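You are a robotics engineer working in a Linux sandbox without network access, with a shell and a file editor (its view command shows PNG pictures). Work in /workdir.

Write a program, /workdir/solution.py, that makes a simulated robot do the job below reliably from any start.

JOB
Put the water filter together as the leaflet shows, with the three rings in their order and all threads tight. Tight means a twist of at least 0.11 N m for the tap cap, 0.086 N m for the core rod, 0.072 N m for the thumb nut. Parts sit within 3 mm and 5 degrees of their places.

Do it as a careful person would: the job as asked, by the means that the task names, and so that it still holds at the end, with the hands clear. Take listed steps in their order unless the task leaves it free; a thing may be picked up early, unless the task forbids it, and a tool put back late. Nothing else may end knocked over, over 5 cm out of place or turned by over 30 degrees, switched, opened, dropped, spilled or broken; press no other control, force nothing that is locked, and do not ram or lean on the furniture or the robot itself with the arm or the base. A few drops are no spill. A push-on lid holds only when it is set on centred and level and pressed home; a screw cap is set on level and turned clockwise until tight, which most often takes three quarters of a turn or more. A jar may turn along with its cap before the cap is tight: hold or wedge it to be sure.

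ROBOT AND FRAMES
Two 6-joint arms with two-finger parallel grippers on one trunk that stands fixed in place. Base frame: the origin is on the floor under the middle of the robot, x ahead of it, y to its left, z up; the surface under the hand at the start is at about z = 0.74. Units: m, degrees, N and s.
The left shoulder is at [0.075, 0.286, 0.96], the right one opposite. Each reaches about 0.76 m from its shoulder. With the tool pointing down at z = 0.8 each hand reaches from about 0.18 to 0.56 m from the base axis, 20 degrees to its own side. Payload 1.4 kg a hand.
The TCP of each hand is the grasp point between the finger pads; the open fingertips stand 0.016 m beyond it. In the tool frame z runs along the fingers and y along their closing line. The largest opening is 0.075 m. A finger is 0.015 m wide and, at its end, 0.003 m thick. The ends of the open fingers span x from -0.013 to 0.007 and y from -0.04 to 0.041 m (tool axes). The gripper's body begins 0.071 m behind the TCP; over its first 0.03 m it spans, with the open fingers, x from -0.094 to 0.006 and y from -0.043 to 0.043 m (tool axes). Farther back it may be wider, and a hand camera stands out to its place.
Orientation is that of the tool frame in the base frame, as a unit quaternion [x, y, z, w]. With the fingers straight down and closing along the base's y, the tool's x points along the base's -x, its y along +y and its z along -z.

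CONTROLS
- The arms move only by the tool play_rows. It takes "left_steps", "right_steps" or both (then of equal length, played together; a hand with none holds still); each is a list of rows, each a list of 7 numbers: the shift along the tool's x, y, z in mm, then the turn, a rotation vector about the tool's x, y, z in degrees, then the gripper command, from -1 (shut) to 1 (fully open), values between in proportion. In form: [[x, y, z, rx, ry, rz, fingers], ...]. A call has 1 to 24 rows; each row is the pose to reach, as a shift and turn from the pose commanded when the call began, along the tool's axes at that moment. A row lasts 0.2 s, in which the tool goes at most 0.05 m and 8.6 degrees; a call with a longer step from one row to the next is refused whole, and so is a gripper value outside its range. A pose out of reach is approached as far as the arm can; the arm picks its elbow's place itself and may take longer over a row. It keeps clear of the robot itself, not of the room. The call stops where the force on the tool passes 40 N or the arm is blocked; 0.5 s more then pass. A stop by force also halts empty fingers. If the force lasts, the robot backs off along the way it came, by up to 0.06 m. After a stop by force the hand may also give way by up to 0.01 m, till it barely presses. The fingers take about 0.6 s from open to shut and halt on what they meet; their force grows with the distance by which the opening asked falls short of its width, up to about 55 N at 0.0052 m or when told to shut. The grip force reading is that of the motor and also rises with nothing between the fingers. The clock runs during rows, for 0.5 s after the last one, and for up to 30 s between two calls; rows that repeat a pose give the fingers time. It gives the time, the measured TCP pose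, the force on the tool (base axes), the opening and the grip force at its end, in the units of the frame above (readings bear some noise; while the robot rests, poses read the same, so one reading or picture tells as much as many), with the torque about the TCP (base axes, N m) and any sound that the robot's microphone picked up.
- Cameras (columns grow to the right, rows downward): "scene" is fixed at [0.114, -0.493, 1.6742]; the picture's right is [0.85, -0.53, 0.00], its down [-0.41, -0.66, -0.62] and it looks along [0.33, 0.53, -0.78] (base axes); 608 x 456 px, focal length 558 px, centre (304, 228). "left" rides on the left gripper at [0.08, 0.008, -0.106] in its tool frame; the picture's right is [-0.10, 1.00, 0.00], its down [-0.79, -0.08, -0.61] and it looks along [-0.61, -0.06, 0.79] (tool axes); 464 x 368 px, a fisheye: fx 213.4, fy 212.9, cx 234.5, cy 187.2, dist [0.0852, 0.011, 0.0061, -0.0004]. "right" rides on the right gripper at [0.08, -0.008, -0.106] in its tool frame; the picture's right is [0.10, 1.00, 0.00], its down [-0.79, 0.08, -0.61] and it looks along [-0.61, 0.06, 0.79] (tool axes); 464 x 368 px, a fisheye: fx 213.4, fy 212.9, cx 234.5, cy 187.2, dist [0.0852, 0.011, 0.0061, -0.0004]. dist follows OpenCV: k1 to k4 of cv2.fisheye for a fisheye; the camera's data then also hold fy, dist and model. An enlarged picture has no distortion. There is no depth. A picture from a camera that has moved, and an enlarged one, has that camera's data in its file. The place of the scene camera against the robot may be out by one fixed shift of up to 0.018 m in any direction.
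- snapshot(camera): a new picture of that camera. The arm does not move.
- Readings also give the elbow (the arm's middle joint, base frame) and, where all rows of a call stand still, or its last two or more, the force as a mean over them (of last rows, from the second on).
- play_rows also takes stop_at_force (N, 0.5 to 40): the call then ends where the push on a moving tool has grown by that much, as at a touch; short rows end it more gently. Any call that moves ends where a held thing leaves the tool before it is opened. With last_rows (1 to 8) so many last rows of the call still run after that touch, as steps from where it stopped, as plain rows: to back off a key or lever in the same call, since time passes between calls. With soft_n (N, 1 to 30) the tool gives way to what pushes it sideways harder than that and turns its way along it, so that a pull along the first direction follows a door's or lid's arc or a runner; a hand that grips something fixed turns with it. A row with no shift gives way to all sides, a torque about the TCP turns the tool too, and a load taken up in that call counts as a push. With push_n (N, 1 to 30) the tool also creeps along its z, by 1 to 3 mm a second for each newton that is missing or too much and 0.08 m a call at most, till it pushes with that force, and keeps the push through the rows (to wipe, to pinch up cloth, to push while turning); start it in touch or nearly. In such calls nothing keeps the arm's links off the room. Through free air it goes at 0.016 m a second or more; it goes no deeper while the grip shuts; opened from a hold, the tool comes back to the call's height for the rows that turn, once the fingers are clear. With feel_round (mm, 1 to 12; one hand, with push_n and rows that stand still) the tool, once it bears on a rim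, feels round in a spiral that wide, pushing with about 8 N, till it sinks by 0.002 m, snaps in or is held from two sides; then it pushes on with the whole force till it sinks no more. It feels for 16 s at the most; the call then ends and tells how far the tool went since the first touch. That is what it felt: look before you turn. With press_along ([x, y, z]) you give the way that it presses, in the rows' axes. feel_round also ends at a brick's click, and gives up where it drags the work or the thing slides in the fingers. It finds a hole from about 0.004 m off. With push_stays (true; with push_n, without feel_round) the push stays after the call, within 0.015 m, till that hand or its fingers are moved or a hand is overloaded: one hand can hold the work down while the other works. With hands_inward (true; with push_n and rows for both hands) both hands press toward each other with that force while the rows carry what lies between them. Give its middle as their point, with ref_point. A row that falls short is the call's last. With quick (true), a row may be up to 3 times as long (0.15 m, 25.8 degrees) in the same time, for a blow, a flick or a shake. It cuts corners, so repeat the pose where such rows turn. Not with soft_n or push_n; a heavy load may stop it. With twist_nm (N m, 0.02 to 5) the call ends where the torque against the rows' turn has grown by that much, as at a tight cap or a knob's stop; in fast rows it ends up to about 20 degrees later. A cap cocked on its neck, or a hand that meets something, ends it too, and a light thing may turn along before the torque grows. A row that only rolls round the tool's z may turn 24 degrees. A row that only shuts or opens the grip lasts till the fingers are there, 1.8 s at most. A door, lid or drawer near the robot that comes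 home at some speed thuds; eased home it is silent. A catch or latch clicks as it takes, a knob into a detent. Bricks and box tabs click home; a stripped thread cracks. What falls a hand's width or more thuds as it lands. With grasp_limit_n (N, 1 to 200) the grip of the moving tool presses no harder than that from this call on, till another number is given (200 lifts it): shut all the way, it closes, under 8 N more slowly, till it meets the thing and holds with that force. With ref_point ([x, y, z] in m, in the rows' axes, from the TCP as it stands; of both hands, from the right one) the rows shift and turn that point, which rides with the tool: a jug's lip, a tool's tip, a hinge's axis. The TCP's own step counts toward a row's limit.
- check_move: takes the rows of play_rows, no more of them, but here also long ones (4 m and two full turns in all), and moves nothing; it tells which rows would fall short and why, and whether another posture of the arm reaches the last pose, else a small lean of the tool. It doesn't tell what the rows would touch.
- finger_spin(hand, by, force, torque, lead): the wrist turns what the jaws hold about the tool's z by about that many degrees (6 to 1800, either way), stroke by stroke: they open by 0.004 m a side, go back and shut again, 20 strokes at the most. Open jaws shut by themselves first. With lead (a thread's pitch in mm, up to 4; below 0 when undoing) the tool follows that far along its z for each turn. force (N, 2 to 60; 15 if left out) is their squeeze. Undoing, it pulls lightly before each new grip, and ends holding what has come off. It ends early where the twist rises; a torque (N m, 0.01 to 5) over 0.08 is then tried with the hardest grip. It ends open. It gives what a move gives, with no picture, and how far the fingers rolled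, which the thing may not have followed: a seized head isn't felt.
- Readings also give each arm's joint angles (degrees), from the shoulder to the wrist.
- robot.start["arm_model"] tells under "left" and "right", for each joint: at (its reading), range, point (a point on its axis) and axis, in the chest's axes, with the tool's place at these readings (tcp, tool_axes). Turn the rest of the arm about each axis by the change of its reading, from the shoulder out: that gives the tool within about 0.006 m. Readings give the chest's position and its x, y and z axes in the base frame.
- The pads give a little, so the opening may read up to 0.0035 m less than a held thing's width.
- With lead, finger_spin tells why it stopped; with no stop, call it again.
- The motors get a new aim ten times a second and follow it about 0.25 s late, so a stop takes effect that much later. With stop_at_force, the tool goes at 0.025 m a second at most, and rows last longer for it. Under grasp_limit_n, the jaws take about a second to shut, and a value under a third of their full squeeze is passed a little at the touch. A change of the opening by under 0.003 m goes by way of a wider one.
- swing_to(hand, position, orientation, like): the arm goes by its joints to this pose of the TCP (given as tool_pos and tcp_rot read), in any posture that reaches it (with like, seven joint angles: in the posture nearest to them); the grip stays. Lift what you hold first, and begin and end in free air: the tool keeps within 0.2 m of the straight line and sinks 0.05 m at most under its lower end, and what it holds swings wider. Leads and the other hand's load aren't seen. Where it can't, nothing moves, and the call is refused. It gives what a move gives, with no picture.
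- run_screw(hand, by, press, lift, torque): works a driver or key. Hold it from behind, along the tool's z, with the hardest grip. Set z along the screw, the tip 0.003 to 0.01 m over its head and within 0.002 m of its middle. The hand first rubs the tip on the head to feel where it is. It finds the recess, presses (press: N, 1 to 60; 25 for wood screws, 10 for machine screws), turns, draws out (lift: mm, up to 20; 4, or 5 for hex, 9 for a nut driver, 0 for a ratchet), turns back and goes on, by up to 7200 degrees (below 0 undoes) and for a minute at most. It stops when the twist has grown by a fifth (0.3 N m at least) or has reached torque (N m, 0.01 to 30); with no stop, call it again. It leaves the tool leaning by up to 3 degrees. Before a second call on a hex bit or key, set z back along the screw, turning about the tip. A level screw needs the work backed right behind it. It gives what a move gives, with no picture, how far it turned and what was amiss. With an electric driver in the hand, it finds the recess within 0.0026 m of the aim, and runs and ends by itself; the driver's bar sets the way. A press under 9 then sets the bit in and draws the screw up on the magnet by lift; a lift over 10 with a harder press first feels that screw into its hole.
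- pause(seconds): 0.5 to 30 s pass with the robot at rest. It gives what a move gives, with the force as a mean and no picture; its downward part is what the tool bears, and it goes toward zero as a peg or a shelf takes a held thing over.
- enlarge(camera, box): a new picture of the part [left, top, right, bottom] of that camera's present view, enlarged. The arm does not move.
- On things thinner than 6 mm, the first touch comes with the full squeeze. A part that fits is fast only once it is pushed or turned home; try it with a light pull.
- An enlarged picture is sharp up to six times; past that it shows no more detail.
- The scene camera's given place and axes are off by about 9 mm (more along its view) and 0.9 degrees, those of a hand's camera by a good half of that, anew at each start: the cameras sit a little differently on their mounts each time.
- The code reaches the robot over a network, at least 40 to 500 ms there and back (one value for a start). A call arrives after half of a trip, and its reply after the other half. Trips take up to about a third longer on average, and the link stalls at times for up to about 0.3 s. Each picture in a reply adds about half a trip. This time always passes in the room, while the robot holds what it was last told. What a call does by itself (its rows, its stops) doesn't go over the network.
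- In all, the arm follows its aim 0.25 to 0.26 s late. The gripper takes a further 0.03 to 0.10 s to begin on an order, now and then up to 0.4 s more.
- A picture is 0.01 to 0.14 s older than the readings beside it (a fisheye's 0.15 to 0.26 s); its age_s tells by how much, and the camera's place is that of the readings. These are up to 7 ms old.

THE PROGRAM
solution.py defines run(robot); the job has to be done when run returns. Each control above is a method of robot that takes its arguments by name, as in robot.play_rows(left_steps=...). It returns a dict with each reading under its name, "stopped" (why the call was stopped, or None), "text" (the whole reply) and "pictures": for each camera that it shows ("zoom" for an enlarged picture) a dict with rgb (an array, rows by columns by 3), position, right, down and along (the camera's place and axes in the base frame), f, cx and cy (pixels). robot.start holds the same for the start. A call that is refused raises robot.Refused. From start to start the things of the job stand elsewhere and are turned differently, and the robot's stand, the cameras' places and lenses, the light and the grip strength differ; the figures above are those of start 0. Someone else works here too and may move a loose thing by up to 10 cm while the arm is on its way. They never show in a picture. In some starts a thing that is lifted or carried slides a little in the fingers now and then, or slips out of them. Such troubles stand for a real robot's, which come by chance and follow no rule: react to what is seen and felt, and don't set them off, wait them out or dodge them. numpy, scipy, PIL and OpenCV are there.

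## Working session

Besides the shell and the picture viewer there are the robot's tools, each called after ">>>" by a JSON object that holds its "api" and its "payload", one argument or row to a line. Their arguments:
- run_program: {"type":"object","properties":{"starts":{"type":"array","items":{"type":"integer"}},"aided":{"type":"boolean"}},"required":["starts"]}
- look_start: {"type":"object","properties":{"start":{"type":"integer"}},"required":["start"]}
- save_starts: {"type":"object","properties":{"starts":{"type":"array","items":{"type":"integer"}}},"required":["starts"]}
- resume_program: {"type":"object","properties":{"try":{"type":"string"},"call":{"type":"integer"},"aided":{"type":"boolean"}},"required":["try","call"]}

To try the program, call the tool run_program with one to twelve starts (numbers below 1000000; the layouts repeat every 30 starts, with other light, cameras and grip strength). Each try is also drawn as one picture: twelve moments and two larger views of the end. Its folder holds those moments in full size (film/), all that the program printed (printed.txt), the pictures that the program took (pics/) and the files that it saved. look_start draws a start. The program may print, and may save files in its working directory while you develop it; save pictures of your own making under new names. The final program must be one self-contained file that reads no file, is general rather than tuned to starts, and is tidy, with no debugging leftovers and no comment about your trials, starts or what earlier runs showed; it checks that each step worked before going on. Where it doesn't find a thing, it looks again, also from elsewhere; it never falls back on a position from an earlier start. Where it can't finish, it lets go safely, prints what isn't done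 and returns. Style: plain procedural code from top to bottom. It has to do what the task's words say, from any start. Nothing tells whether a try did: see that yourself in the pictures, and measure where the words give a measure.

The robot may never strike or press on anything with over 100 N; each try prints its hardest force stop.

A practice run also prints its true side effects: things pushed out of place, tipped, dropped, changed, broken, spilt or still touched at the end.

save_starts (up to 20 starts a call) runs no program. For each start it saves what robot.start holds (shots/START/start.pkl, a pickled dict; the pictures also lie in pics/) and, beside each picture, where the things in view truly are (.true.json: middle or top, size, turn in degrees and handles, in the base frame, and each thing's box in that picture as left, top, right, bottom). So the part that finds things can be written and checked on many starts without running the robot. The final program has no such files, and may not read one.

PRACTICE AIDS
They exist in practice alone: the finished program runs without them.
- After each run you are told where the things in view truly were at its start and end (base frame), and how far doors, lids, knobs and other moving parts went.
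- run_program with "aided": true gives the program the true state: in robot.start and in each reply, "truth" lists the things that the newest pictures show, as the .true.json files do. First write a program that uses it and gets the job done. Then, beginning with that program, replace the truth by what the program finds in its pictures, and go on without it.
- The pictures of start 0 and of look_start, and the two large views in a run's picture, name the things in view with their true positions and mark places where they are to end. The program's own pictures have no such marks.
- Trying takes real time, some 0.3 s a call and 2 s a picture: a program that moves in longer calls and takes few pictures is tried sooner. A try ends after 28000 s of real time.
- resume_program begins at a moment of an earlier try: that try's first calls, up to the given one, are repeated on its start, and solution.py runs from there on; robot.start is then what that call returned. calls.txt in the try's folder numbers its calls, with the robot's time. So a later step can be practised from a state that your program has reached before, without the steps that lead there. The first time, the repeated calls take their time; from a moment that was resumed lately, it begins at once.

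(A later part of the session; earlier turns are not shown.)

```bash
cd /workdir; cat tools/seg.sh; bash tools/seg.sh 030_start121 85 185 . 200
```

```text
#!/bin/bash
# seg.sh RUN FROM TO [regex] [width]: log lines with call number in range
awk -v a=$2 -v b=$3 '{n=substr($1,2)+0; if(n>=a&&n<=b)print}' runs/$1/out.txt | grep -E "${4:-.}" | grep -v candidate | sed -E 's/ +/ /g; s/\[ /[/g; s/ \]/]/g; s/-0\. /0 /g; s/\. / /g; s/\.\]/]/g' | cut -c1-${5:-150}
[85 115] creep [-2.2 -4.9 8.6] [0.1 0 -0]
[87 115] line up plunger in hand [0 0 -0.1] [0.1 0.1] 0.75
[87 115] see tank [-0.1 -0.4 -0.2] [0.1 -0.1] -99.62 0.52
[87 115] seen [-0.3 -0.2 76] T [-0.4 -0.4 75] rel 256 tilt 1 tank [390 -25] -10/0
[88 116] creep [0.8 0.8 3] [-0.7 -0.4 0.2]
[88 116] above (0, 0) [1.2 -1.5 73.2] T [2 -2 73] rel 256 tilt 1 tank [390 -25] -10/0 skid 0.87 0.42
[89 118] lower 63 [-0.8 0.4 63.7] T [-0.4 -0.4 64] rel 256 tilt 2 tank [390 -25] -10/0
[90 119] lower 46.0 [-0.5 0.3 47.6] T [-0.4 -0.4 47] rel 256 tilt 2 tank [390 -25] -10/0
[91 120] pressed [-0.6 0.2 47.3] T [-0.4 -0.4 47] rel 255 tilt 2 tank [390 -25] -10/0
[94 123] still moving [0.6 0.1 0.9]
[96 123] see tank [0.4 0.3 0.8] [0.3 0.2] -98.21 0.26
[96 123] see tank [0.4 0.3 0.8] [0.3 0.2] -98.21 0.26
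[96 123] see tank [0.4 0.3 0.8] [0.3 0.2] -98.2 0.26
[96 123] TROUBLE the tank is not where it was
[111 135] grip plunger 3.28 right 31 pitch, yaw, side, ahead 21 10 1 2.0
[114 142] still moving [0.4 0.5 0.5]
[115 142] sight plunger [0.8 0.2 -0.9] [-0.3 0.1] 0.67 0.87
[116 144] creep [1.8 -1.8 25.5] [-1.1 -0.4 -0.1]
[117 145] creep [-1.1 -0.4 14.8] [-0.2 -0.1 1.6]
[118 146] shut plunger 10.9 21.7 T [-0.5 0.6 46] rel 255 tilt 1 tank [390 -25] -10/0
[122 149] line up plunger in hand [-0.8 -0.1 -0.8] [-0.8 0.9] 0.78
[122 149] see tank [0.5 0.6 0.5] [0.1 -0] -99.76 0.53
[122 149] seen [-1.3 1.6 81.9] T [-1.7 1.4 82] rel 255 tilt 0 tank [390 -25] -10/0
[123 150] creep [2.2 1.5 6.9] [-1.8 -0.3 -1.3]
[125 150] line up plunger in hand [0.2 0 -0.3] [-0.1 0.5] 0.79
[125 150] see tank [1.2 -0.1 0.2] [0.1 -0.4] -99.71 0.53
[125 150] seen [0.6 -2.4 74] T [1 -2.2 74] rel 256 tilt 1 tank [390 -25] -10/0
[126 152] creep [-1.1 0.3 1] [0.6 -0.6 0.3]
[126 152] above (0, 0) [1 -0.1 73.3] T [0.6 -0.2 74] rel 256 tilt 2 tank [390 -25] -10/0 skid 0.86 0.44
[127 153] lower 63 [-0.4 1.3 65.3] T [0.6 -0.2 66] rel 256 tilt 2 tank [390 -25] -10/0
[128 155] lower 46.0 [0.1 0.3 48.8] T [-0.4 -0.4 49] rel 255 tilt 2 tank [390 -25] -10/0
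[129 156] pressed [0 0 45.2] T [-0.4 -0.4 46] rel 255 tilt 2 tank [390 -25] -10/0
[132 158] still moving [-0.1 0.5 0.7]
[134 158] see tank [-0.3 -0.1 0.8] [0.2 -0.1] -99.81 0.54
[134 158] sits plunger [0 -0.1 -0.2] [-0.5 0.9] 0.68 0.86 T [-0.4 -0.4 46] rel 255 tilt 0 tank [390 -25] -10/0
[134 158] DONE plunger T [-0.4 -0.4 46] rel 255 tilt 0 tank [390 -25] -10/0
[134 158] grip cap 3.82 right 51 pitch, yaw, side, ahead 35 -30 1 1.44
[136 161] sight cap [1.5 -1.2 -1.4] [-0.2 -0.1] 0.77 0.98
[137 163] creep [-1 0.9 22.1] [-0.8 -0.4 -1.5]
[138 164] creep [-0.8 -0.4 16.5] [0.5 -0.3 1]
[139 165] shut cap 31.0 26.2 T [314.6 73.5 0] rel 179 tilt 0 tank [390 -25] -10/0
[142 170] still moving [0.3 1.2 1]
[144 170] line up cap in hand [-0.6 -0.4 1.5] [1.7 -2.2] 0.66
[144 170] see tank [-1.3 -0.1 0.4] [0 0.1] -99.69 0.55
[144 170] seen [-1.1 7.1 104.3] T [-1.6 6.5 103] rel 268 tilt 2 tank [390 -25] -10/0
[146 172] creep [6.6 -0.5 17.3] [-2.5 -1.4 -0.1] [-0.4 -0.4 0]
[147 173] lower 77 [-0.1 -0.4 76.5] T [-2.3 -0.7 76] rel 268 tilt 1 tank [390 -25] -10/0
[148 173] still moving [0.3 1 0.6]
[150 173] line up cap in hand [0.1 -0.1 -0.1] [0 -0.1] 0.65
[150 173] see tank [1.1 0.2 0.9] [0.2 0.1] -99.79 0.53
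[150 173] seen [-1 -1.3 76.5] T [-2.3 -0.7 75] rel 268 tilt 1 tank [390 -25] -10/0
[153 176] creep [-0.4 1.8 3.5] [-0.6 -0.5 -1.8] [0.1 -0.5 -2] [-0.2 -0.5 -1.2]
[153 176] above (0, 0) [1.2 -0.8 71.8] T [-1.3 -0.5 71] rel 268 tilt 1 tank [390 -25] -10/0 skid 0.77 0.57
[154 177] lower 67.5 [0.7 1.1 68.7] T [0.5 0.8 68] rel 267 tilt 0 tank [390 -24] -10/0
[155 178] pressed [1.6 0 68] T [0.5 0.8 68] rel 267 tilt 0 tank [390 -24] -10/0
[155 178] wind cap
[156 178] still moving [0.3 0.9 0.8]
[158 178] line up cap in hand [0.2 0.5 -0.2] [1.1 -0.5] 0.62
[158 178] see tank [0.1 0.6 0.1] [0.4 0.2] -99.71 0.61
[158 178] seen [0.7 -0.3 69.1] T [0.5 0.8 68] rel 267 tilt 0 tank [390 -24] -10/0
[159 183] settled [3.7 1 68.3] T [0.5 0.8 68] rel 266 tilt 0 tank [390 -24] -10/0
[160 185] stroke 57.26 True 0.11 [0 0] [-2 2.6 -0.5] 32 ax -0.0 T [0.6 -0.2 67] rel 209 tilt 0 tank [391 -25] -10/0
[162 186] still moving [-0.1 0 0.8]
[164 186] line up cap in hand [0.8 0 -0] [-0.2 -0.9] 0.65
[164 186] see tank [-2.4 -3.6 0.9] [-0.4 0.2] -100.58 0.49
[164 186] see tank [-2.2 -3.6 0.7] [-0.5 0.2] -82.19 0.51
[164 186] see tank [-2.4 -3.6 0.9] [-0.4 0.2] -100.56 0.49
[164 186] seen [-5.3 -35.5 68.7] T [0.8 0.3 69] rel 210 tilt 1 tank [388 -27] -11/1
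[164 186] pull 1.07 [-3.8 -1.5 3.3] T [0.8 0.3 69] rel 210 tilt 1 tank [388 -27] -11/1
[167 192] still moving [-0.4 2 0.2]
[169 192] see tank [-0.5 -1.4 -0.3] [0.1 0.3] -81.91 0.43
[169 192] see tank [-0.5 -1.4 -0.3] [0.1 0.3] -94.32 0.44
[169 192] see tank [-0.5 -1.4 -0.3] [0.1 0.3] -81.94 0.43
[170 194] TROUBLE the cap is no longer between the fingers
[170 194] grip cap 2.83 right 51 pitch, yaw, side, ahead 35 60 1 1.29
[172 197] still moving [0.2 1.1 0.6]
[173 197] sight cap [-11.6 -3.1 -1.1] [-0.5 -1.6] 0.12 0.87
[174 197] TROUBLE the cap is not where it was
```

```bash
cd /workdir && cat prog/10_head.py prog/20_geometry.py prog/30_vision.py
```

```text
"""Put the water filter together.

Lengths are in mm and angles in degrees; a pose is a 4 x 4 matrix. Every part is round, so it is found by laying
the edges of its half section over the hand cameras' pictures. The same sightings calibrate the two arms.
"""
import cv2
import numpy as np
from scipy.spatial.transform import Rotation

X, Y, Z = np.eye(3)
HANDS = ("left", "right")
TABLE = 740.0

# Half sections as (radius, height) above the part's underside.
RING = [(8.7, 0.65), (21.85, 0.65), (22.15, 18.9), (21, 20.1), (9.6, 20.1), (8.7, 18.9), (8.7, 0.65)]
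SECTION = {
    "tank": [(0, 0), (72, 0), (70, 35), (66, 39), (8, 39), (8, 129), (4, 129), (4, 165.4), (3, 167), (0, 167)],
    "tank wall": [(65, 39), (65, 135), (62.5, 135)],
    "tap": [(0, 22), (4.8, 22), (10.5, 39), (10.5, 70), (7.5, 70), (6.5, 68.5), (6.5, 45), (0, 45)],
    "plunger": [(0, 0), (3.7, 0), (5.96, 3), (6, 34.65), (5.15, 35.85), (0, 35.85)],
    "cap": [(0, 0), (16.15, 0), (16.15, 25.2), (0, 27)],
    "deck": [(4.5, 0), (60, 0), (61, 5.9), (69.5, 5.9), (69.5, 17.9), (67.2, 17.9), (65.9, 9.8), (14.2, 9.8),
             (14.2, 20.4), (13, 21.9), (4.4, 21.9), (4.5, 0)],
    "gasket": [(14.75, 0), (28, 0), (28.05, 9.1), (14.6, 9.1), (14.75, 0)],
    "rod": [(0, 0), (8.06, 0), (8.1, 62.7), (6.5, 63), (3.85, 63), (3.7, 84), (3, 86), (0, 86)],
    "red ring": RING, "yellow ring": RING,
    "black ring": [(8.7, 0.2), (22, 0.2), (22.35, 18.4), (21.2, 19.6), (9.7, 19.6), (8.7, 18.4), (8.7, 0.2)],
    "sleeve": [(22.8, 1.5), (28.4, 0), (28.25, 65.5), (23.95, 65.5), (23, 64), (22.8, 1.5)],
    "plate": [(5.4, 0), (28.1, 0), (28.15, 9.15), (5.55, 9.15), (5.4, 0)],
    "nut": [(0, 0), (15.2, 0), (14.95, 18.35), (0, 20)],
    "upper tank": [(62, 0), (64.5, 0), (65, 12), (62, 12), (62, 0)],
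    "upper wall": [(65, 12), (65, 118), (62.6, 118)],
    "lid": [(0, 0), (60, 0), (61, 6), (67, 6), (67, 10), (11, 15), (13, 35), (11, 37), (0, 37)],
}
CLEAR = ("tank wall", "upper wall")
# Parts that are spotted by their upright sides, as darker or lighter than what lies beside them.
SLIM = {"plunger": -1, "rod": 1}
TAP = np.array([107.7, 0, 0])
ON_TAP = ("plunger", "cap")
PIECES = {"tank": [("tank wall", 0 * X), ("tap", TAP)], "upper tank": [("upper wall", 0 * X)]}

# In the leaflet's order. rims: circles (radius, height) by which the part is spotted; tips: height of the
# fingertips on it; width: what they close on; seat: height of its underside in the finished filter; meets: the
# heights of its underside at which it has to find its way over or into something; force: of the grip, in N;
# wall: its radius, where the fingers take the part by its wall.
PART = {
    "tank": dict(colour="blue", rims=[(70, 35), (65, 135)], tips=110, width=17, seat=0, meets=[], force=40),
    "plunger": dict(colour="black", rims=[(6, 5), (6, 18), (6, 32)], tips=27, width=12, seat=46, meets=[70]),
    "cap": dict(colour="blue", rims=[(16, 1), (16, 25)], tips=15, width=32, seat=62, meets=[82, 70], force=30),
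    "deck": dict(colour="blue", rims=[(69.5, 18)], tips=13.5, width=28, seat=129, meets=[167]),
    "gasket": dict(colour="orange", rims=[(28, 9)], tips=3, width=56, seat=139, meets=[167, 151]),
    "rod": dict(colour="white", rims=[(8, 42), (8, 58), (3.5, 85)], tips=44, width=16, seat=151, meets=[167], force=45),
    "red ring": dict(colour="red", rims=[(22, 19)], tips=6, width=44, seat=151, meets=[237, 214]),
    "yellow ring": dict(colour="yellow", rims=[(22, 19)], tips=6, width=44, seat=171, meets=[237, 214]),
    "black ring": dict(colour="black", rims=[(22, 19)], tips=6, width=44, seat=191, meets=[237, 214]),
    "sleeve": dict(colour="white", rims=[(28, 65)], tips=46, width=56, seat=148, meets=[237, 211]),
    "plate": dict(colour="blue", rims=[(28, 9)], tips=3, width=56, seat=213, meets=[237]),
    "nut": dict(colour="white", rims=[(15, 18)], tips=7, width=30, seat=222, meets=[237], force=28),
    "upper tank": dict(colour=None, rims=[(64, 12), (64, 118)], tips=100, width=3.5, seat=139, meets=[245, 147],
                       force=45, wall=63.8),
    "lid": dict(colour="blue", rims=[(67, 10)], tips=20, width=26, seat=250, meets=[257]),
}

# The threads: the twist that is tight (N m), the pitch, and the turn from the first touch to the stop.
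THREAD = {"cap": (0.11, 2.0, 1080), "rod": (0.086, 1.25, 2160), "nut": (0.072, 1.25, 2160)}
# What the joints' friction alone adds to the reading of a twist.
IDLE_TWIST = 0.1

# Ranges of hue, saturation and value; a second set tells how the colour looks when overexposed.
COLOUR = {
    "blue": [[(203, 232), (0.33, 1), (0.1, 1)]],
    "red": [[(-5, 12), (0.42, 1), (0.2, 1)]],
    "orange": [[(11, 21), (0.55, 1), (0.25, 1)], [(16, 29), (0.28, 1), (0.93, 1)]],
    "yellow": [[(39, 58), (0.48, 1), (0.25, 1)], [(51, 82), (0.16, 1), (0.93, 1)]],
    "black": [[(0, 360), (0, 0.4), (0, 0.47)]],
    "white": [[(0, 360), (0, 0.2), (0.45, 1)]],
    "wood": [[(20, 42), (0.24, 0.56), (0.2, 1)], [(30, 52), (0.2, 0.5), (0.93, 1)]],
    None: [[(0, 360), (0, 1), (0, 1)]],
}

# Where the right hand looks at the table from: x, y, height, yaw and pitch. It rests at the last one.
VIEWPOINTS = [(330, -120, 270, 50, 5), (480, -170, 270, 0, 25), (330, -230, 250, -30, 0),
              (510, -420, 240, 25, 22), (270, -420, 270, 30, 5)]

# Joint limits, the lag that friction leaves in each joint, and the play between each motor and its link.
LOWEST = np.array([-140, -85, 30, -87, -87, -117])
HIGHEST = np.array([140, 117, 172, 87, 87, 117])
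LAG = np.array([0.28, 0.55, 0.5, 0.35, 0.33, 0.3])
PLAY = np.array([0.15, 0.05, 0.04, 0.05, 0.08, 0.07])
# Stiffness of the joints, from N m a radian to N mm a square degree.
STIFFNESS = np.array([80, 80, 80, 40, 10, 10]) * 1000 * np.radians(1) ** 2
# The soft wrist gives under the hand's weight, much as if the tool were set back by this.
SAG = -6.5 * Z
# The upper front edge (x, z) of the platform that the arms stand on, and the radius and top of an arm's post.
PLATFORM = np.array([162, 855])
POST = np.array([76, 45])

# The middle of the fingers' ends, and a finger's outline from its front root round the tip to its back (tool frame).
TIP = np.array([1.0, 0, 16])
FINGER = np.array([[13, 22, -60], [9, 6.3, -16.7], [6.9, 1.7, 13.6], [4.7, 0, 16], [-8.5, 0, 14.8], [-45, 0.9, -33]])
WIDE_OPEN = 75.0

# The stretch of table within the arms' reach, as its two corners.
FIELD = np.array([[150, -720], [800, 720]])
# How high above a tray's floor the fingertips are clear of its rim.
RIM = 12

# The sides from which a part may be taken, and how far the fingers may lean outward.
YAWS = np.arange(-180, 180, 10)
PITCHES = np.array([-25, -15, -5, 5, 13, 21, 28, 35, 41, 46])
TANK_WEIGHT = 5.5

# What is known while the job runs.
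job, arms, things = {}, {}, {}


# ---------------------------------------------------------------- geometry

def unit(v):
    return v / (np.linalg.norm(v, axis=-1, keepdims=True) + 1e-12)


def pose(R=np.eye(3), p=0 * X):
    T = np.zeros(np.broadcast_shapes(np.shape(R)[:-2], np.shape(p)[:-1]) + (4, 4))
    T[..., :3, :3], T[..., :3, 3], T[..., 3, 3] = R, p, 1
    return T


def shift(p):
    return pose(p=p)


def turn(v):
    """The turn by a rotation vector, or by each of many."""
    R = Rotation.from_rotvec(np.radians(np.reshape(v, (-1, 3)))).as_matrix()
    return pose(R.reshape(np.shape(v) + (3,)))


def about(axis, angle):
    return turn(np.multiply.outer(angle, axis))


def turn_of(T):
    v = Rotation.from_matrix(T[..., :3, :3].reshape(-1, 3, 3)).as_rotvec()
    return np.degrees(v).reshape(T.shape[:-2] + (3,))


def place(T):
    return T[..., :3, 3].copy()


def inverse(T):
    return np.linalg.inv(T)


def apply(T, points):
    return points @ T[:3, :3].T + T[:3, 3]


def heading(v):
    return np.degrees(np.arctan2(v[..., 1], v[..., 0]))


def lean(T):
    return np.degrees(np.arccos(np.clip(T[2, 2], -1, 1)))


def pitch_of(T):
    """How far a tool's fingers lean away from its camera."""
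    return np.degrees(np.arcsin(-T[2, 0]))


def on_table(T):
    return shift([*place(T)[:2], TABLE]) @ about(Z, heading(T[:3, 0]))


def links(q):
    """Poses of the elbow, the wrist and the tool in the arm's own frame."""
    q = np.moveaxis(q, -1, 0)
    elbow = about(Z, q[0]) @ shift(20 * X) @ about(Y, q[1]) @ shift(264 * Z)
    wrist = elbow @ about(Y, q[2] - 90) @ shift([245, 0, 60])
    hand = wrist @ about(Y, q[3]) @ shift(74 * X) @ about(Z, q[4]) @ about(X, q[5])
    return elbow, wrist, hand @ shift([166.3, 0, -44]) @ about(Y, 90)


def solve_arm(T, straightest=0):
    """Joint angles for a tool pose in the arm's own frame; out of reach the elbow is at its straightest angle."""
    w = place(T @ shift([-44, 0, -166.3]))
    swing = heading(w)
    T = about(Z, -swing) @ T @ about(Y, -90)
    pitch = np.arctan2(-T[..., 2, 0], T[..., 0, 0])
    side = np.degrees(np.arcsin(np.clip(T[..., 1, 0], -1, 1)))
    rest = about(Z, -side) @ about(Y, -np.degrees(pitch)) @ T
    out, up = np.hypot(w[..., 0], w[..., 1]) - 20 - 74 * np.cos(pitch), w[..., 2] + 74 * np.sin(pitch)
    upper, fore = 264, np.hypot(245, 60)
    bend = np.arccos(np.clip((out ** 2 + up ** 2 - upper ** 2 - fore ** 2) / (2 * upper * fore), -1, 1))
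    bend = np.maximum(bend, np.radians(straightest) - np.arctan2(60, 245))
    shoulder = np.degrees(np.arctan2(out, up) - np.arctan2(fore * np.sin(bend), upper + fore * np.cos(bend)))
    elbow = np.degrees(bend + np.arctan2(60, 245))
    roll = np.degrees(np.arctan2(rest[..., 2, 1], rest[..., 1, 1]))
    return np.stack([swing, shoulder, elbow, np.degrees(pitch) - shoulder - elbow + 90, side, roll], -1)


def joint_room(q):
    return np.minimum(q - LOWEST, HIGHEST - q).min(-1)


def arm_base(hand, error):
    """An arm's error is the shift and turn of its base, six joint offsets and the turn of its camera."""
    return arms[hand]["base"] @ shift(error[..., :3]) @ turn(error[..., 3:6])


def tool_at(hand, q=None, error=None):
    """Where the tool truly is at these joint angles (by default the present ones)."""
    q = arms[hand]["links"] if q is None else q
    error = arms[hand]["error"] if error is None else error
    return arm_base(hand, error) @ links(q + error[..., 6:12])[2] @ shift(SAG)


def camera_at(hand, q=None, error=None):
    error = arms[hand]["error"] if error is None else error
    return tool_at(hand, q, error) @ shift(TIP) @ turn(error[..., 12:]) @ shift(-TIP) @ arms[hand]["mount"]


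def joints_for(hand, T):
    error = arms[hand]["error"]
    return solve_arm(inverse(arm_base(hand, error)) @ T @ shift(-SAG), LOWEST[2] + error[8]) - error[6:12]


# ---------------------------------------------------------------- pictures and models

def as_view(picture):
    axes = Rotation.from_matrix(np.array([picture["right"], picture["down"], picture["along"]]).T).as_matrix()
    return {"rgb": np.ascontiguousarray(picture["rgb"]), "pose": pose(axes, 1000 * np.array(picture["position"])),
            "f": np.array([picture["f"], picture.get("fy", picture["f"])]),
            "c": np.array([picture["cx"], picture["cy"]]) - 0.5,
            "dist": picture["dist"] if picture.get("model") == "fisheye" else None,
            "mask": np.zeros(picture["rgb"].shape[:2], np.uint8)}


def project(view, points):
    v = (points - view["pose"][:3, 3]) @ view["pose"][:3, :3]
    if view["dist"] is None:
        return v[..., :2] / np.maximum(v[..., 2:], 1) * view["f"] + view["c"]
    side = np.hypot(v[..., 0], v[..., 1]) + 1e-9
    angle = np.arctan2(side, v[..., 2])
    bent = np.where(angle < 1.5, angle * np.polyval([*view["dist"][::-1], 1], angle ** 2), 3)
    return v[..., :2] * (bent / side)[..., None] * view["f"] + view["c"]


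def sample(image, uv):
    flat = np.asarray(uv, np.float32).reshape(len(uv), -1, 2)
    out = cv2.remap(image, flat, None, cv2.INTER_LINEAR, borderMode=cv2.BORDER_REPLICATE)
    return out.reshape(uv.shape[:-1] + image.shape[2:])


def shown(view, uv):
    """Which pixels lie in the picture and are not behind the hand."""
    inside = np.all((uv > 3) & (uv < np.array(view["mask"].shape[::-1]) - 4), axis=-1)
    return inside & (sample(view["mask"], uv) == 0)


def model_of(name):
    """A model is a list of round pieces with their offsets, or else an array of edge points and their tangents."""
    model = [(name, 0 * X)] + PIECES.get(name, [])
    for part in job["fitted"] if name == "tank" else ():
        model += [(piece, at + seat_of(part)) for piece, at in model_of(part)]
    return model


def seat_of(name):
    """Where a part belongs, in the tank's frame."""
    return TAP * (name in ON_TAP) + PART[name]["seat"] * Z


def corners(model, count=8):
    around = about(Z, np.arange(count) * 360 / count)[:, :3, 0]
    return np.vstack([at + r * around + z * Z for name, at in model for r, z in SECTION[name]])


def extent(model):
    """Middle and radius of a ball around the model."""
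    points = model[0] if isinstance(model, np.ndarray) else corners(model)
    middle = (points.min(0) + points.max(0)) / 2
    return middle, np.linalg.norm(points - middle, axis=1).max()


def hidden(model, points, eye):
    """Which points the model's opaque pieces hide from the eye, all in the model's frame."""
    out = np.zeros(len(points), bool)
    rays = unit(eye - points)
    for name, at in model:
        s = np.array(SECTION[name], float)
        off = np.cross(points - at - s[:, 1].max() / 2 * Z, rays)
        near = ~out & (np.linalg.norm(off, axis=1) < np.hypot(s[:, 0].max(), s[:, 1].max() / 2))
        if name in CLEAR or not near.any():
            continue
        r0, z0, dr, dz = s[:-1, 0], s[:-1, 1], np.diff(s[:, 0]), np.diff(s[:, 1])
        x, d, flat = points[near] - at, rays[near], dz == 0
        xx, xd, dd = ((a[:, :2] * b[:, :2]).sum(1)[:, None] for a, b in ((x, x), (x, d), (d, d)))
        with np.errstate(all="ignore"):
            t = (z0[flat] - x[:, 2:]) / d[:, 2:]
            along = (np.sqrt(xx + 2 * t * xd + t * t * dd) - r0[flat]) / dr[flat]
            hit = ((t > 0.15) & (along > 0) & (along < 1)).any(1)
            k = dr[~flat] / dz[~flat]
            r = r0[~flat] + k * (x[:, 2:] - z0[~flat])
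            a, b, c = dd - (k * d[:, 2:]) ** 2, xd - r * k * d[:, 2:], xx - r * r
            root = np.sqrt(b * b - a * c)
            for t in ((-b - root) / a, (-b + root) / a):
                along = (x[:, 2:] + t * d[:, 2:] - z0[~flat]) / dz[~flat]
                hit |= ((t > 0.15) & (along >= 0) & (along <= 1)).any(1)
        out[near] = hit
    return out


def covered(view, points, covers):
    """Which points lie behind other things, given as (model, pose)."""
    out = np.zeros(len(points), bool)
    for model, T in covers:
        out |= hidden(model, apply(inverse(T), points), apply(inverse(T), place(view["pose"])))
    return out


def outline(model, eye, angle):
    """Points and tangents of the edges that the eye sees, that many radians apart."""
    if isinstance(model, np.ndarray):
        return model
    points, tangents = [], []
    for name, at in model:
        s, e = SECTION[name], eye - at
        step = angle * np.linalg.norm(e - s[-2][1] * Z)
        for r, z in dict.fromkeys(s):
            if r > 0:
                a = np.linspace(0, 2 * np.pi, max(8, int(2 * np.pi * r / step)), endpoint=False)
                points.append(np.c_[r * np.cos(a), r * np.sin(a), 0 * a + z] + at)
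                tangents.append(np.c_[-np.sin(a), np.cos(a), 0 * a])
        for (r0, z0), (r1, z1) in zip(s, s[1:]):
            graze = (r0 + (r1 - r0) * (e[2] - z0) / max(z1 - z0, 1e-6)) / (np.hypot(e[0], e[1]) + 1e-9)
            for side in (-1, 1) if z1 - z0 > step and abs(graze) < 1 else ():
                a = np.arctan2(e[1], e[0]) + side * np.arccos(graze)
                low, high = (np.array([r * np.cos(a), r * np.sin(a), z]) for r, z in ((r0, z0), (r1, z1)))
                n = max(1, int(np.linalg.norm(np.cross(high - low, unit(e - low))) / step))
                points.append(np.linspace(low, high, 2 * n + 1)[1::2] + at)
                tangents.append(np.tile(unit(high - low), (n, 1)))
    points, tangents = np.vstack(points), np.vstack(tangents)
    seen = ~hidden(model, points, eye)
    return points[seen], tangents[seen]


def model_edges(view, model, T, covers=(), spacing=5.0):
    """The model's visible edge points, with their pixels and their normals in the picture."""
    points, tangents = outline(model, apply(inverse(T), place(view["pose"])), spacing / view["f"][0])
    uv = project(view, apply(T, points))
    normals = unit(project(view, apply(T, points + 0.05 * tangents)) - uv)[:, ::-1] * [1, -1]
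    keep = shown(view, uv) & ~covered(view, apply(T, points), covers) if len(uv) else []
    return points[keep], uv[keep], normals[keep]


def edges_near(view, uv, normals, reach):
    """Offsets and strengths of the picture's edges along each normal."""
    if "soft" not in view:
        view["soft"] = cv2.GaussianBlur(view["rgb"].astype(np.float32), (0, 0), 0.8)
    offsets = np.arange(-reach - 2, reach + 3.0)
    line = uv[:, None] + offsets[:, None] * normals[:, None]
    side = (normals[:, ::-1] * [1, -1])[:, None]
    colour = sum(sample(view["soft"], line + k * side) for k in (-1.5, 0, 1.5)) / 3
    slope = np.linalg.norm(colour[:, 2:] - colour[:, :-2], axis=2) / 2
    a, b, c = slope[:, :-2], slope[:, 1:-1], slope[:, 2:]
    peak = (b > a) & (b >= c) & (b > 1.5) & (b > 0.3 * cv2.dilate(slope, np.ones((1, 9)))[:, 1:-1])
    where = offsets[2:-2] + np.where(peak, 0.5 * (a - c) / np.minimum(a - 2 * b + c, -1e-6), 0)
    return where, np.where(peak, b * b / (b * b + 36), 0)


def fit(views, model, T, loose, widths=(5, 3, 2, 1.2, 0.8), covers=()):
    """The pose at which the model's edges lie on those of the pictures, the share that do, and its covariance.

    loose tells how well the pose was known: in mm, in degrees of lean and in degrees about the model's axis."""
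    start, axis = T, np.outer(T[:3, 2], T[:3, 2])
    known = np.eye(6) / loose[0] ** 2
    known[3:, 3:] = (np.eye(3) - axis) / loose[1] ** 2 + axis / loose[2] ** 2
    for width in widths:
        found = []
        for view in views:
            points, uv, normals = model_edges(view, model, T, covers, 6 if view["dist"] is None else 2.5)
            if len(points) > 5:
                found.append((view, points, uv, normals, *edges_near(view, uv, normals, int(3 * width + 2))))
        if not found:
            return T, 0.0, inverse(known)
        for _ in range(3):
            H, b, hits = known.copy(), known @ np.r_[place(start) - place(T), turn_of(start @ inverse(T))], []
            for view, points, uv, normals, where, strength in found:
                world = apply(T, points)
                along = (project(view, world + 0.01 * np.eye(4, 3)[:, None]) * normals).sum(2)
                slope = 100 * (along[:3] - along[3]).T
                J = np.c_[slope, np.radians(np.cross(world - place(T), slope))]
                miss = where - (along[3] - (uv * normals).sum(1))[:, None]
                like = strength * np.exp(-0.5 * (miss / width) ** 2)
                total = like.sum(1)
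                weight = total / (total + 0.25) / (width + 0.5) ** 2
                H += J.T @ (J * weight[:, None])
                b += J.T @ (weight * (like * miss).sum(1) / (total + 1e-9))
                hits.append(like.max(1))
            step = np.linalg.solve(H, b)
            T = pose((turn(step[3:]) @ T)[:3, :3], place(T) + step[:3])
    return T, np.concatenate(hits).mean(), inverse(H)


def edge_field(rgb, valid):
    """Edge strength and direction as two images, such that edges along a given line give a positive sum."""
    soft = cv2.GaussianBlur(rgb.astype(np.float32), (0, 0), 0.8)
    gx, gy = (cv2.Sobel(soft, cv2.CV_32F, a, 1 - a) / 8 for a in (1, 0))
    xx, yy, xy = (np.einsum("ijk,ijk->ij", a, b) for a, b in ((gx, gx), (gy, gy), (gx, gy)))
    gain = valid / (xx + yy + 30 + 0.5 * cv2.dilate(xx + yy, np.ones((3, 3))))
    return [cv2.GaussianBlur((g * gain).astype(np.float32), (0, 0), 1.0) for g in (xx - yy, 2 * xy)]


def edge_match(field, uv, normals):
    """For each pixel, how well edges at these offsets from it and with these normals agree with the field."""
    half, score = int(np.abs(uv).max()) + 1, 0
    for image, share in zip(field, (normals[:, 0] ** 2 - normals[:, 1] ** 2, 2 * normals[:, 0] * normals[:, 1])):
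        stamp = np.zeros((2 * half + 1, 2 * half + 1), np.float32)
        np.add.at(stamp, tuple(np.rint(uv + half).astype(int).T[::-1]), share / len(uv))
        score = score + cv2.filter2D(image, -1, stamp, borderType=cv2.BORDER_CONSTANT)
    return score


def search(view, model, T, reach, depths=(0,), covers=(), sideways=np.inf):
    """The pose, within reach across the line of sight, at which the model's outline matches best."""
    middle, radius = extent(model)
    eye, half = place(view["pose"]), 1.15 * radius + reach
    sight = apply(T, middle) - eye
    far, size = np.linalg.norm(sight), int(min(300, 90 * half / radius))
    across = unit(np.cross(view["pose"][:3, 1], sight))
    f, c = size / 2 / half * far, size // 2
    aimed = {"pose": pose(np.c_[across, np.cross(sight / far, across), sight / far], eye), "f": np.array([f, f]),
             "c": c, "dist": None, "mask": np.zeros((size, size), np.uint8)}
    u, v = np.meshgrid((np.arange(size) - c) / f, (np.arange(size) - c) / f)
    uv = project(view, apply(aimed["pose"], far * np.dstack([u, v, np.ones_like(u)])))
    smooth = cv2.GaussianBlur(view["rgb"], (0, 0), max(0.3, 0.4 * view["f"][0] / f))
    field, best = edge_field(sample(smooth, uv), shown(view, uv)), (0, T)
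    for depth in depths:
        moved = shift(depth * sight / far) @ T
        _, uv, normals = model_edges(aimed, model, moved, covers, 1.5)
        if len(uv):
            score = edge_match(field, uv - c, normals) * (np.hypot(u, v) * far <= reach) * (np.abs(u) * far <= sideways)
            k = score.argmax()
            if score.flat[k] > best[0]:
                best = score.flat[k], shift(aimed["pose"][:3, :2] @ [u.flat[k], v.flat[k]] * (far + depth)) @ moved
    return best[1]


def search_table(view, model, T, reach, spins, covers=()):
    """The pose, slid over the table within reach and turned by one of these angles, that matches best."""
    field, best = edge_field(view["rgb"], view["mask"] == 0), (0, T)
    steps = np.linspace(-reach, reach, 2 * int(3 * reach ** 0.5) + 1)
    moves = np.stack(np.meshgrid(steps, steps, 0), -1).reshape(-1, 3)
    for turned in T @ about(Z, spins):
        points, _, n = model_edges(view, model, turned, covers, 4)
        if len(points) > 5:
            uv = project(view, apply(turned, points) + moves[:, None])
            straight, slanted = (sample(image, uv) * shown(view, uv) for image in field)
            score = (straight * (n[:, 0] ** 2 - n[:, 1] ** 2) + 2 * slanted * n[:, 0] * n[:, 1]).mean(1)
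            if score.max() > best[0]:
                best = score.max(), shift(moves[score.argmax()]) @ turned
    return best[1]
```

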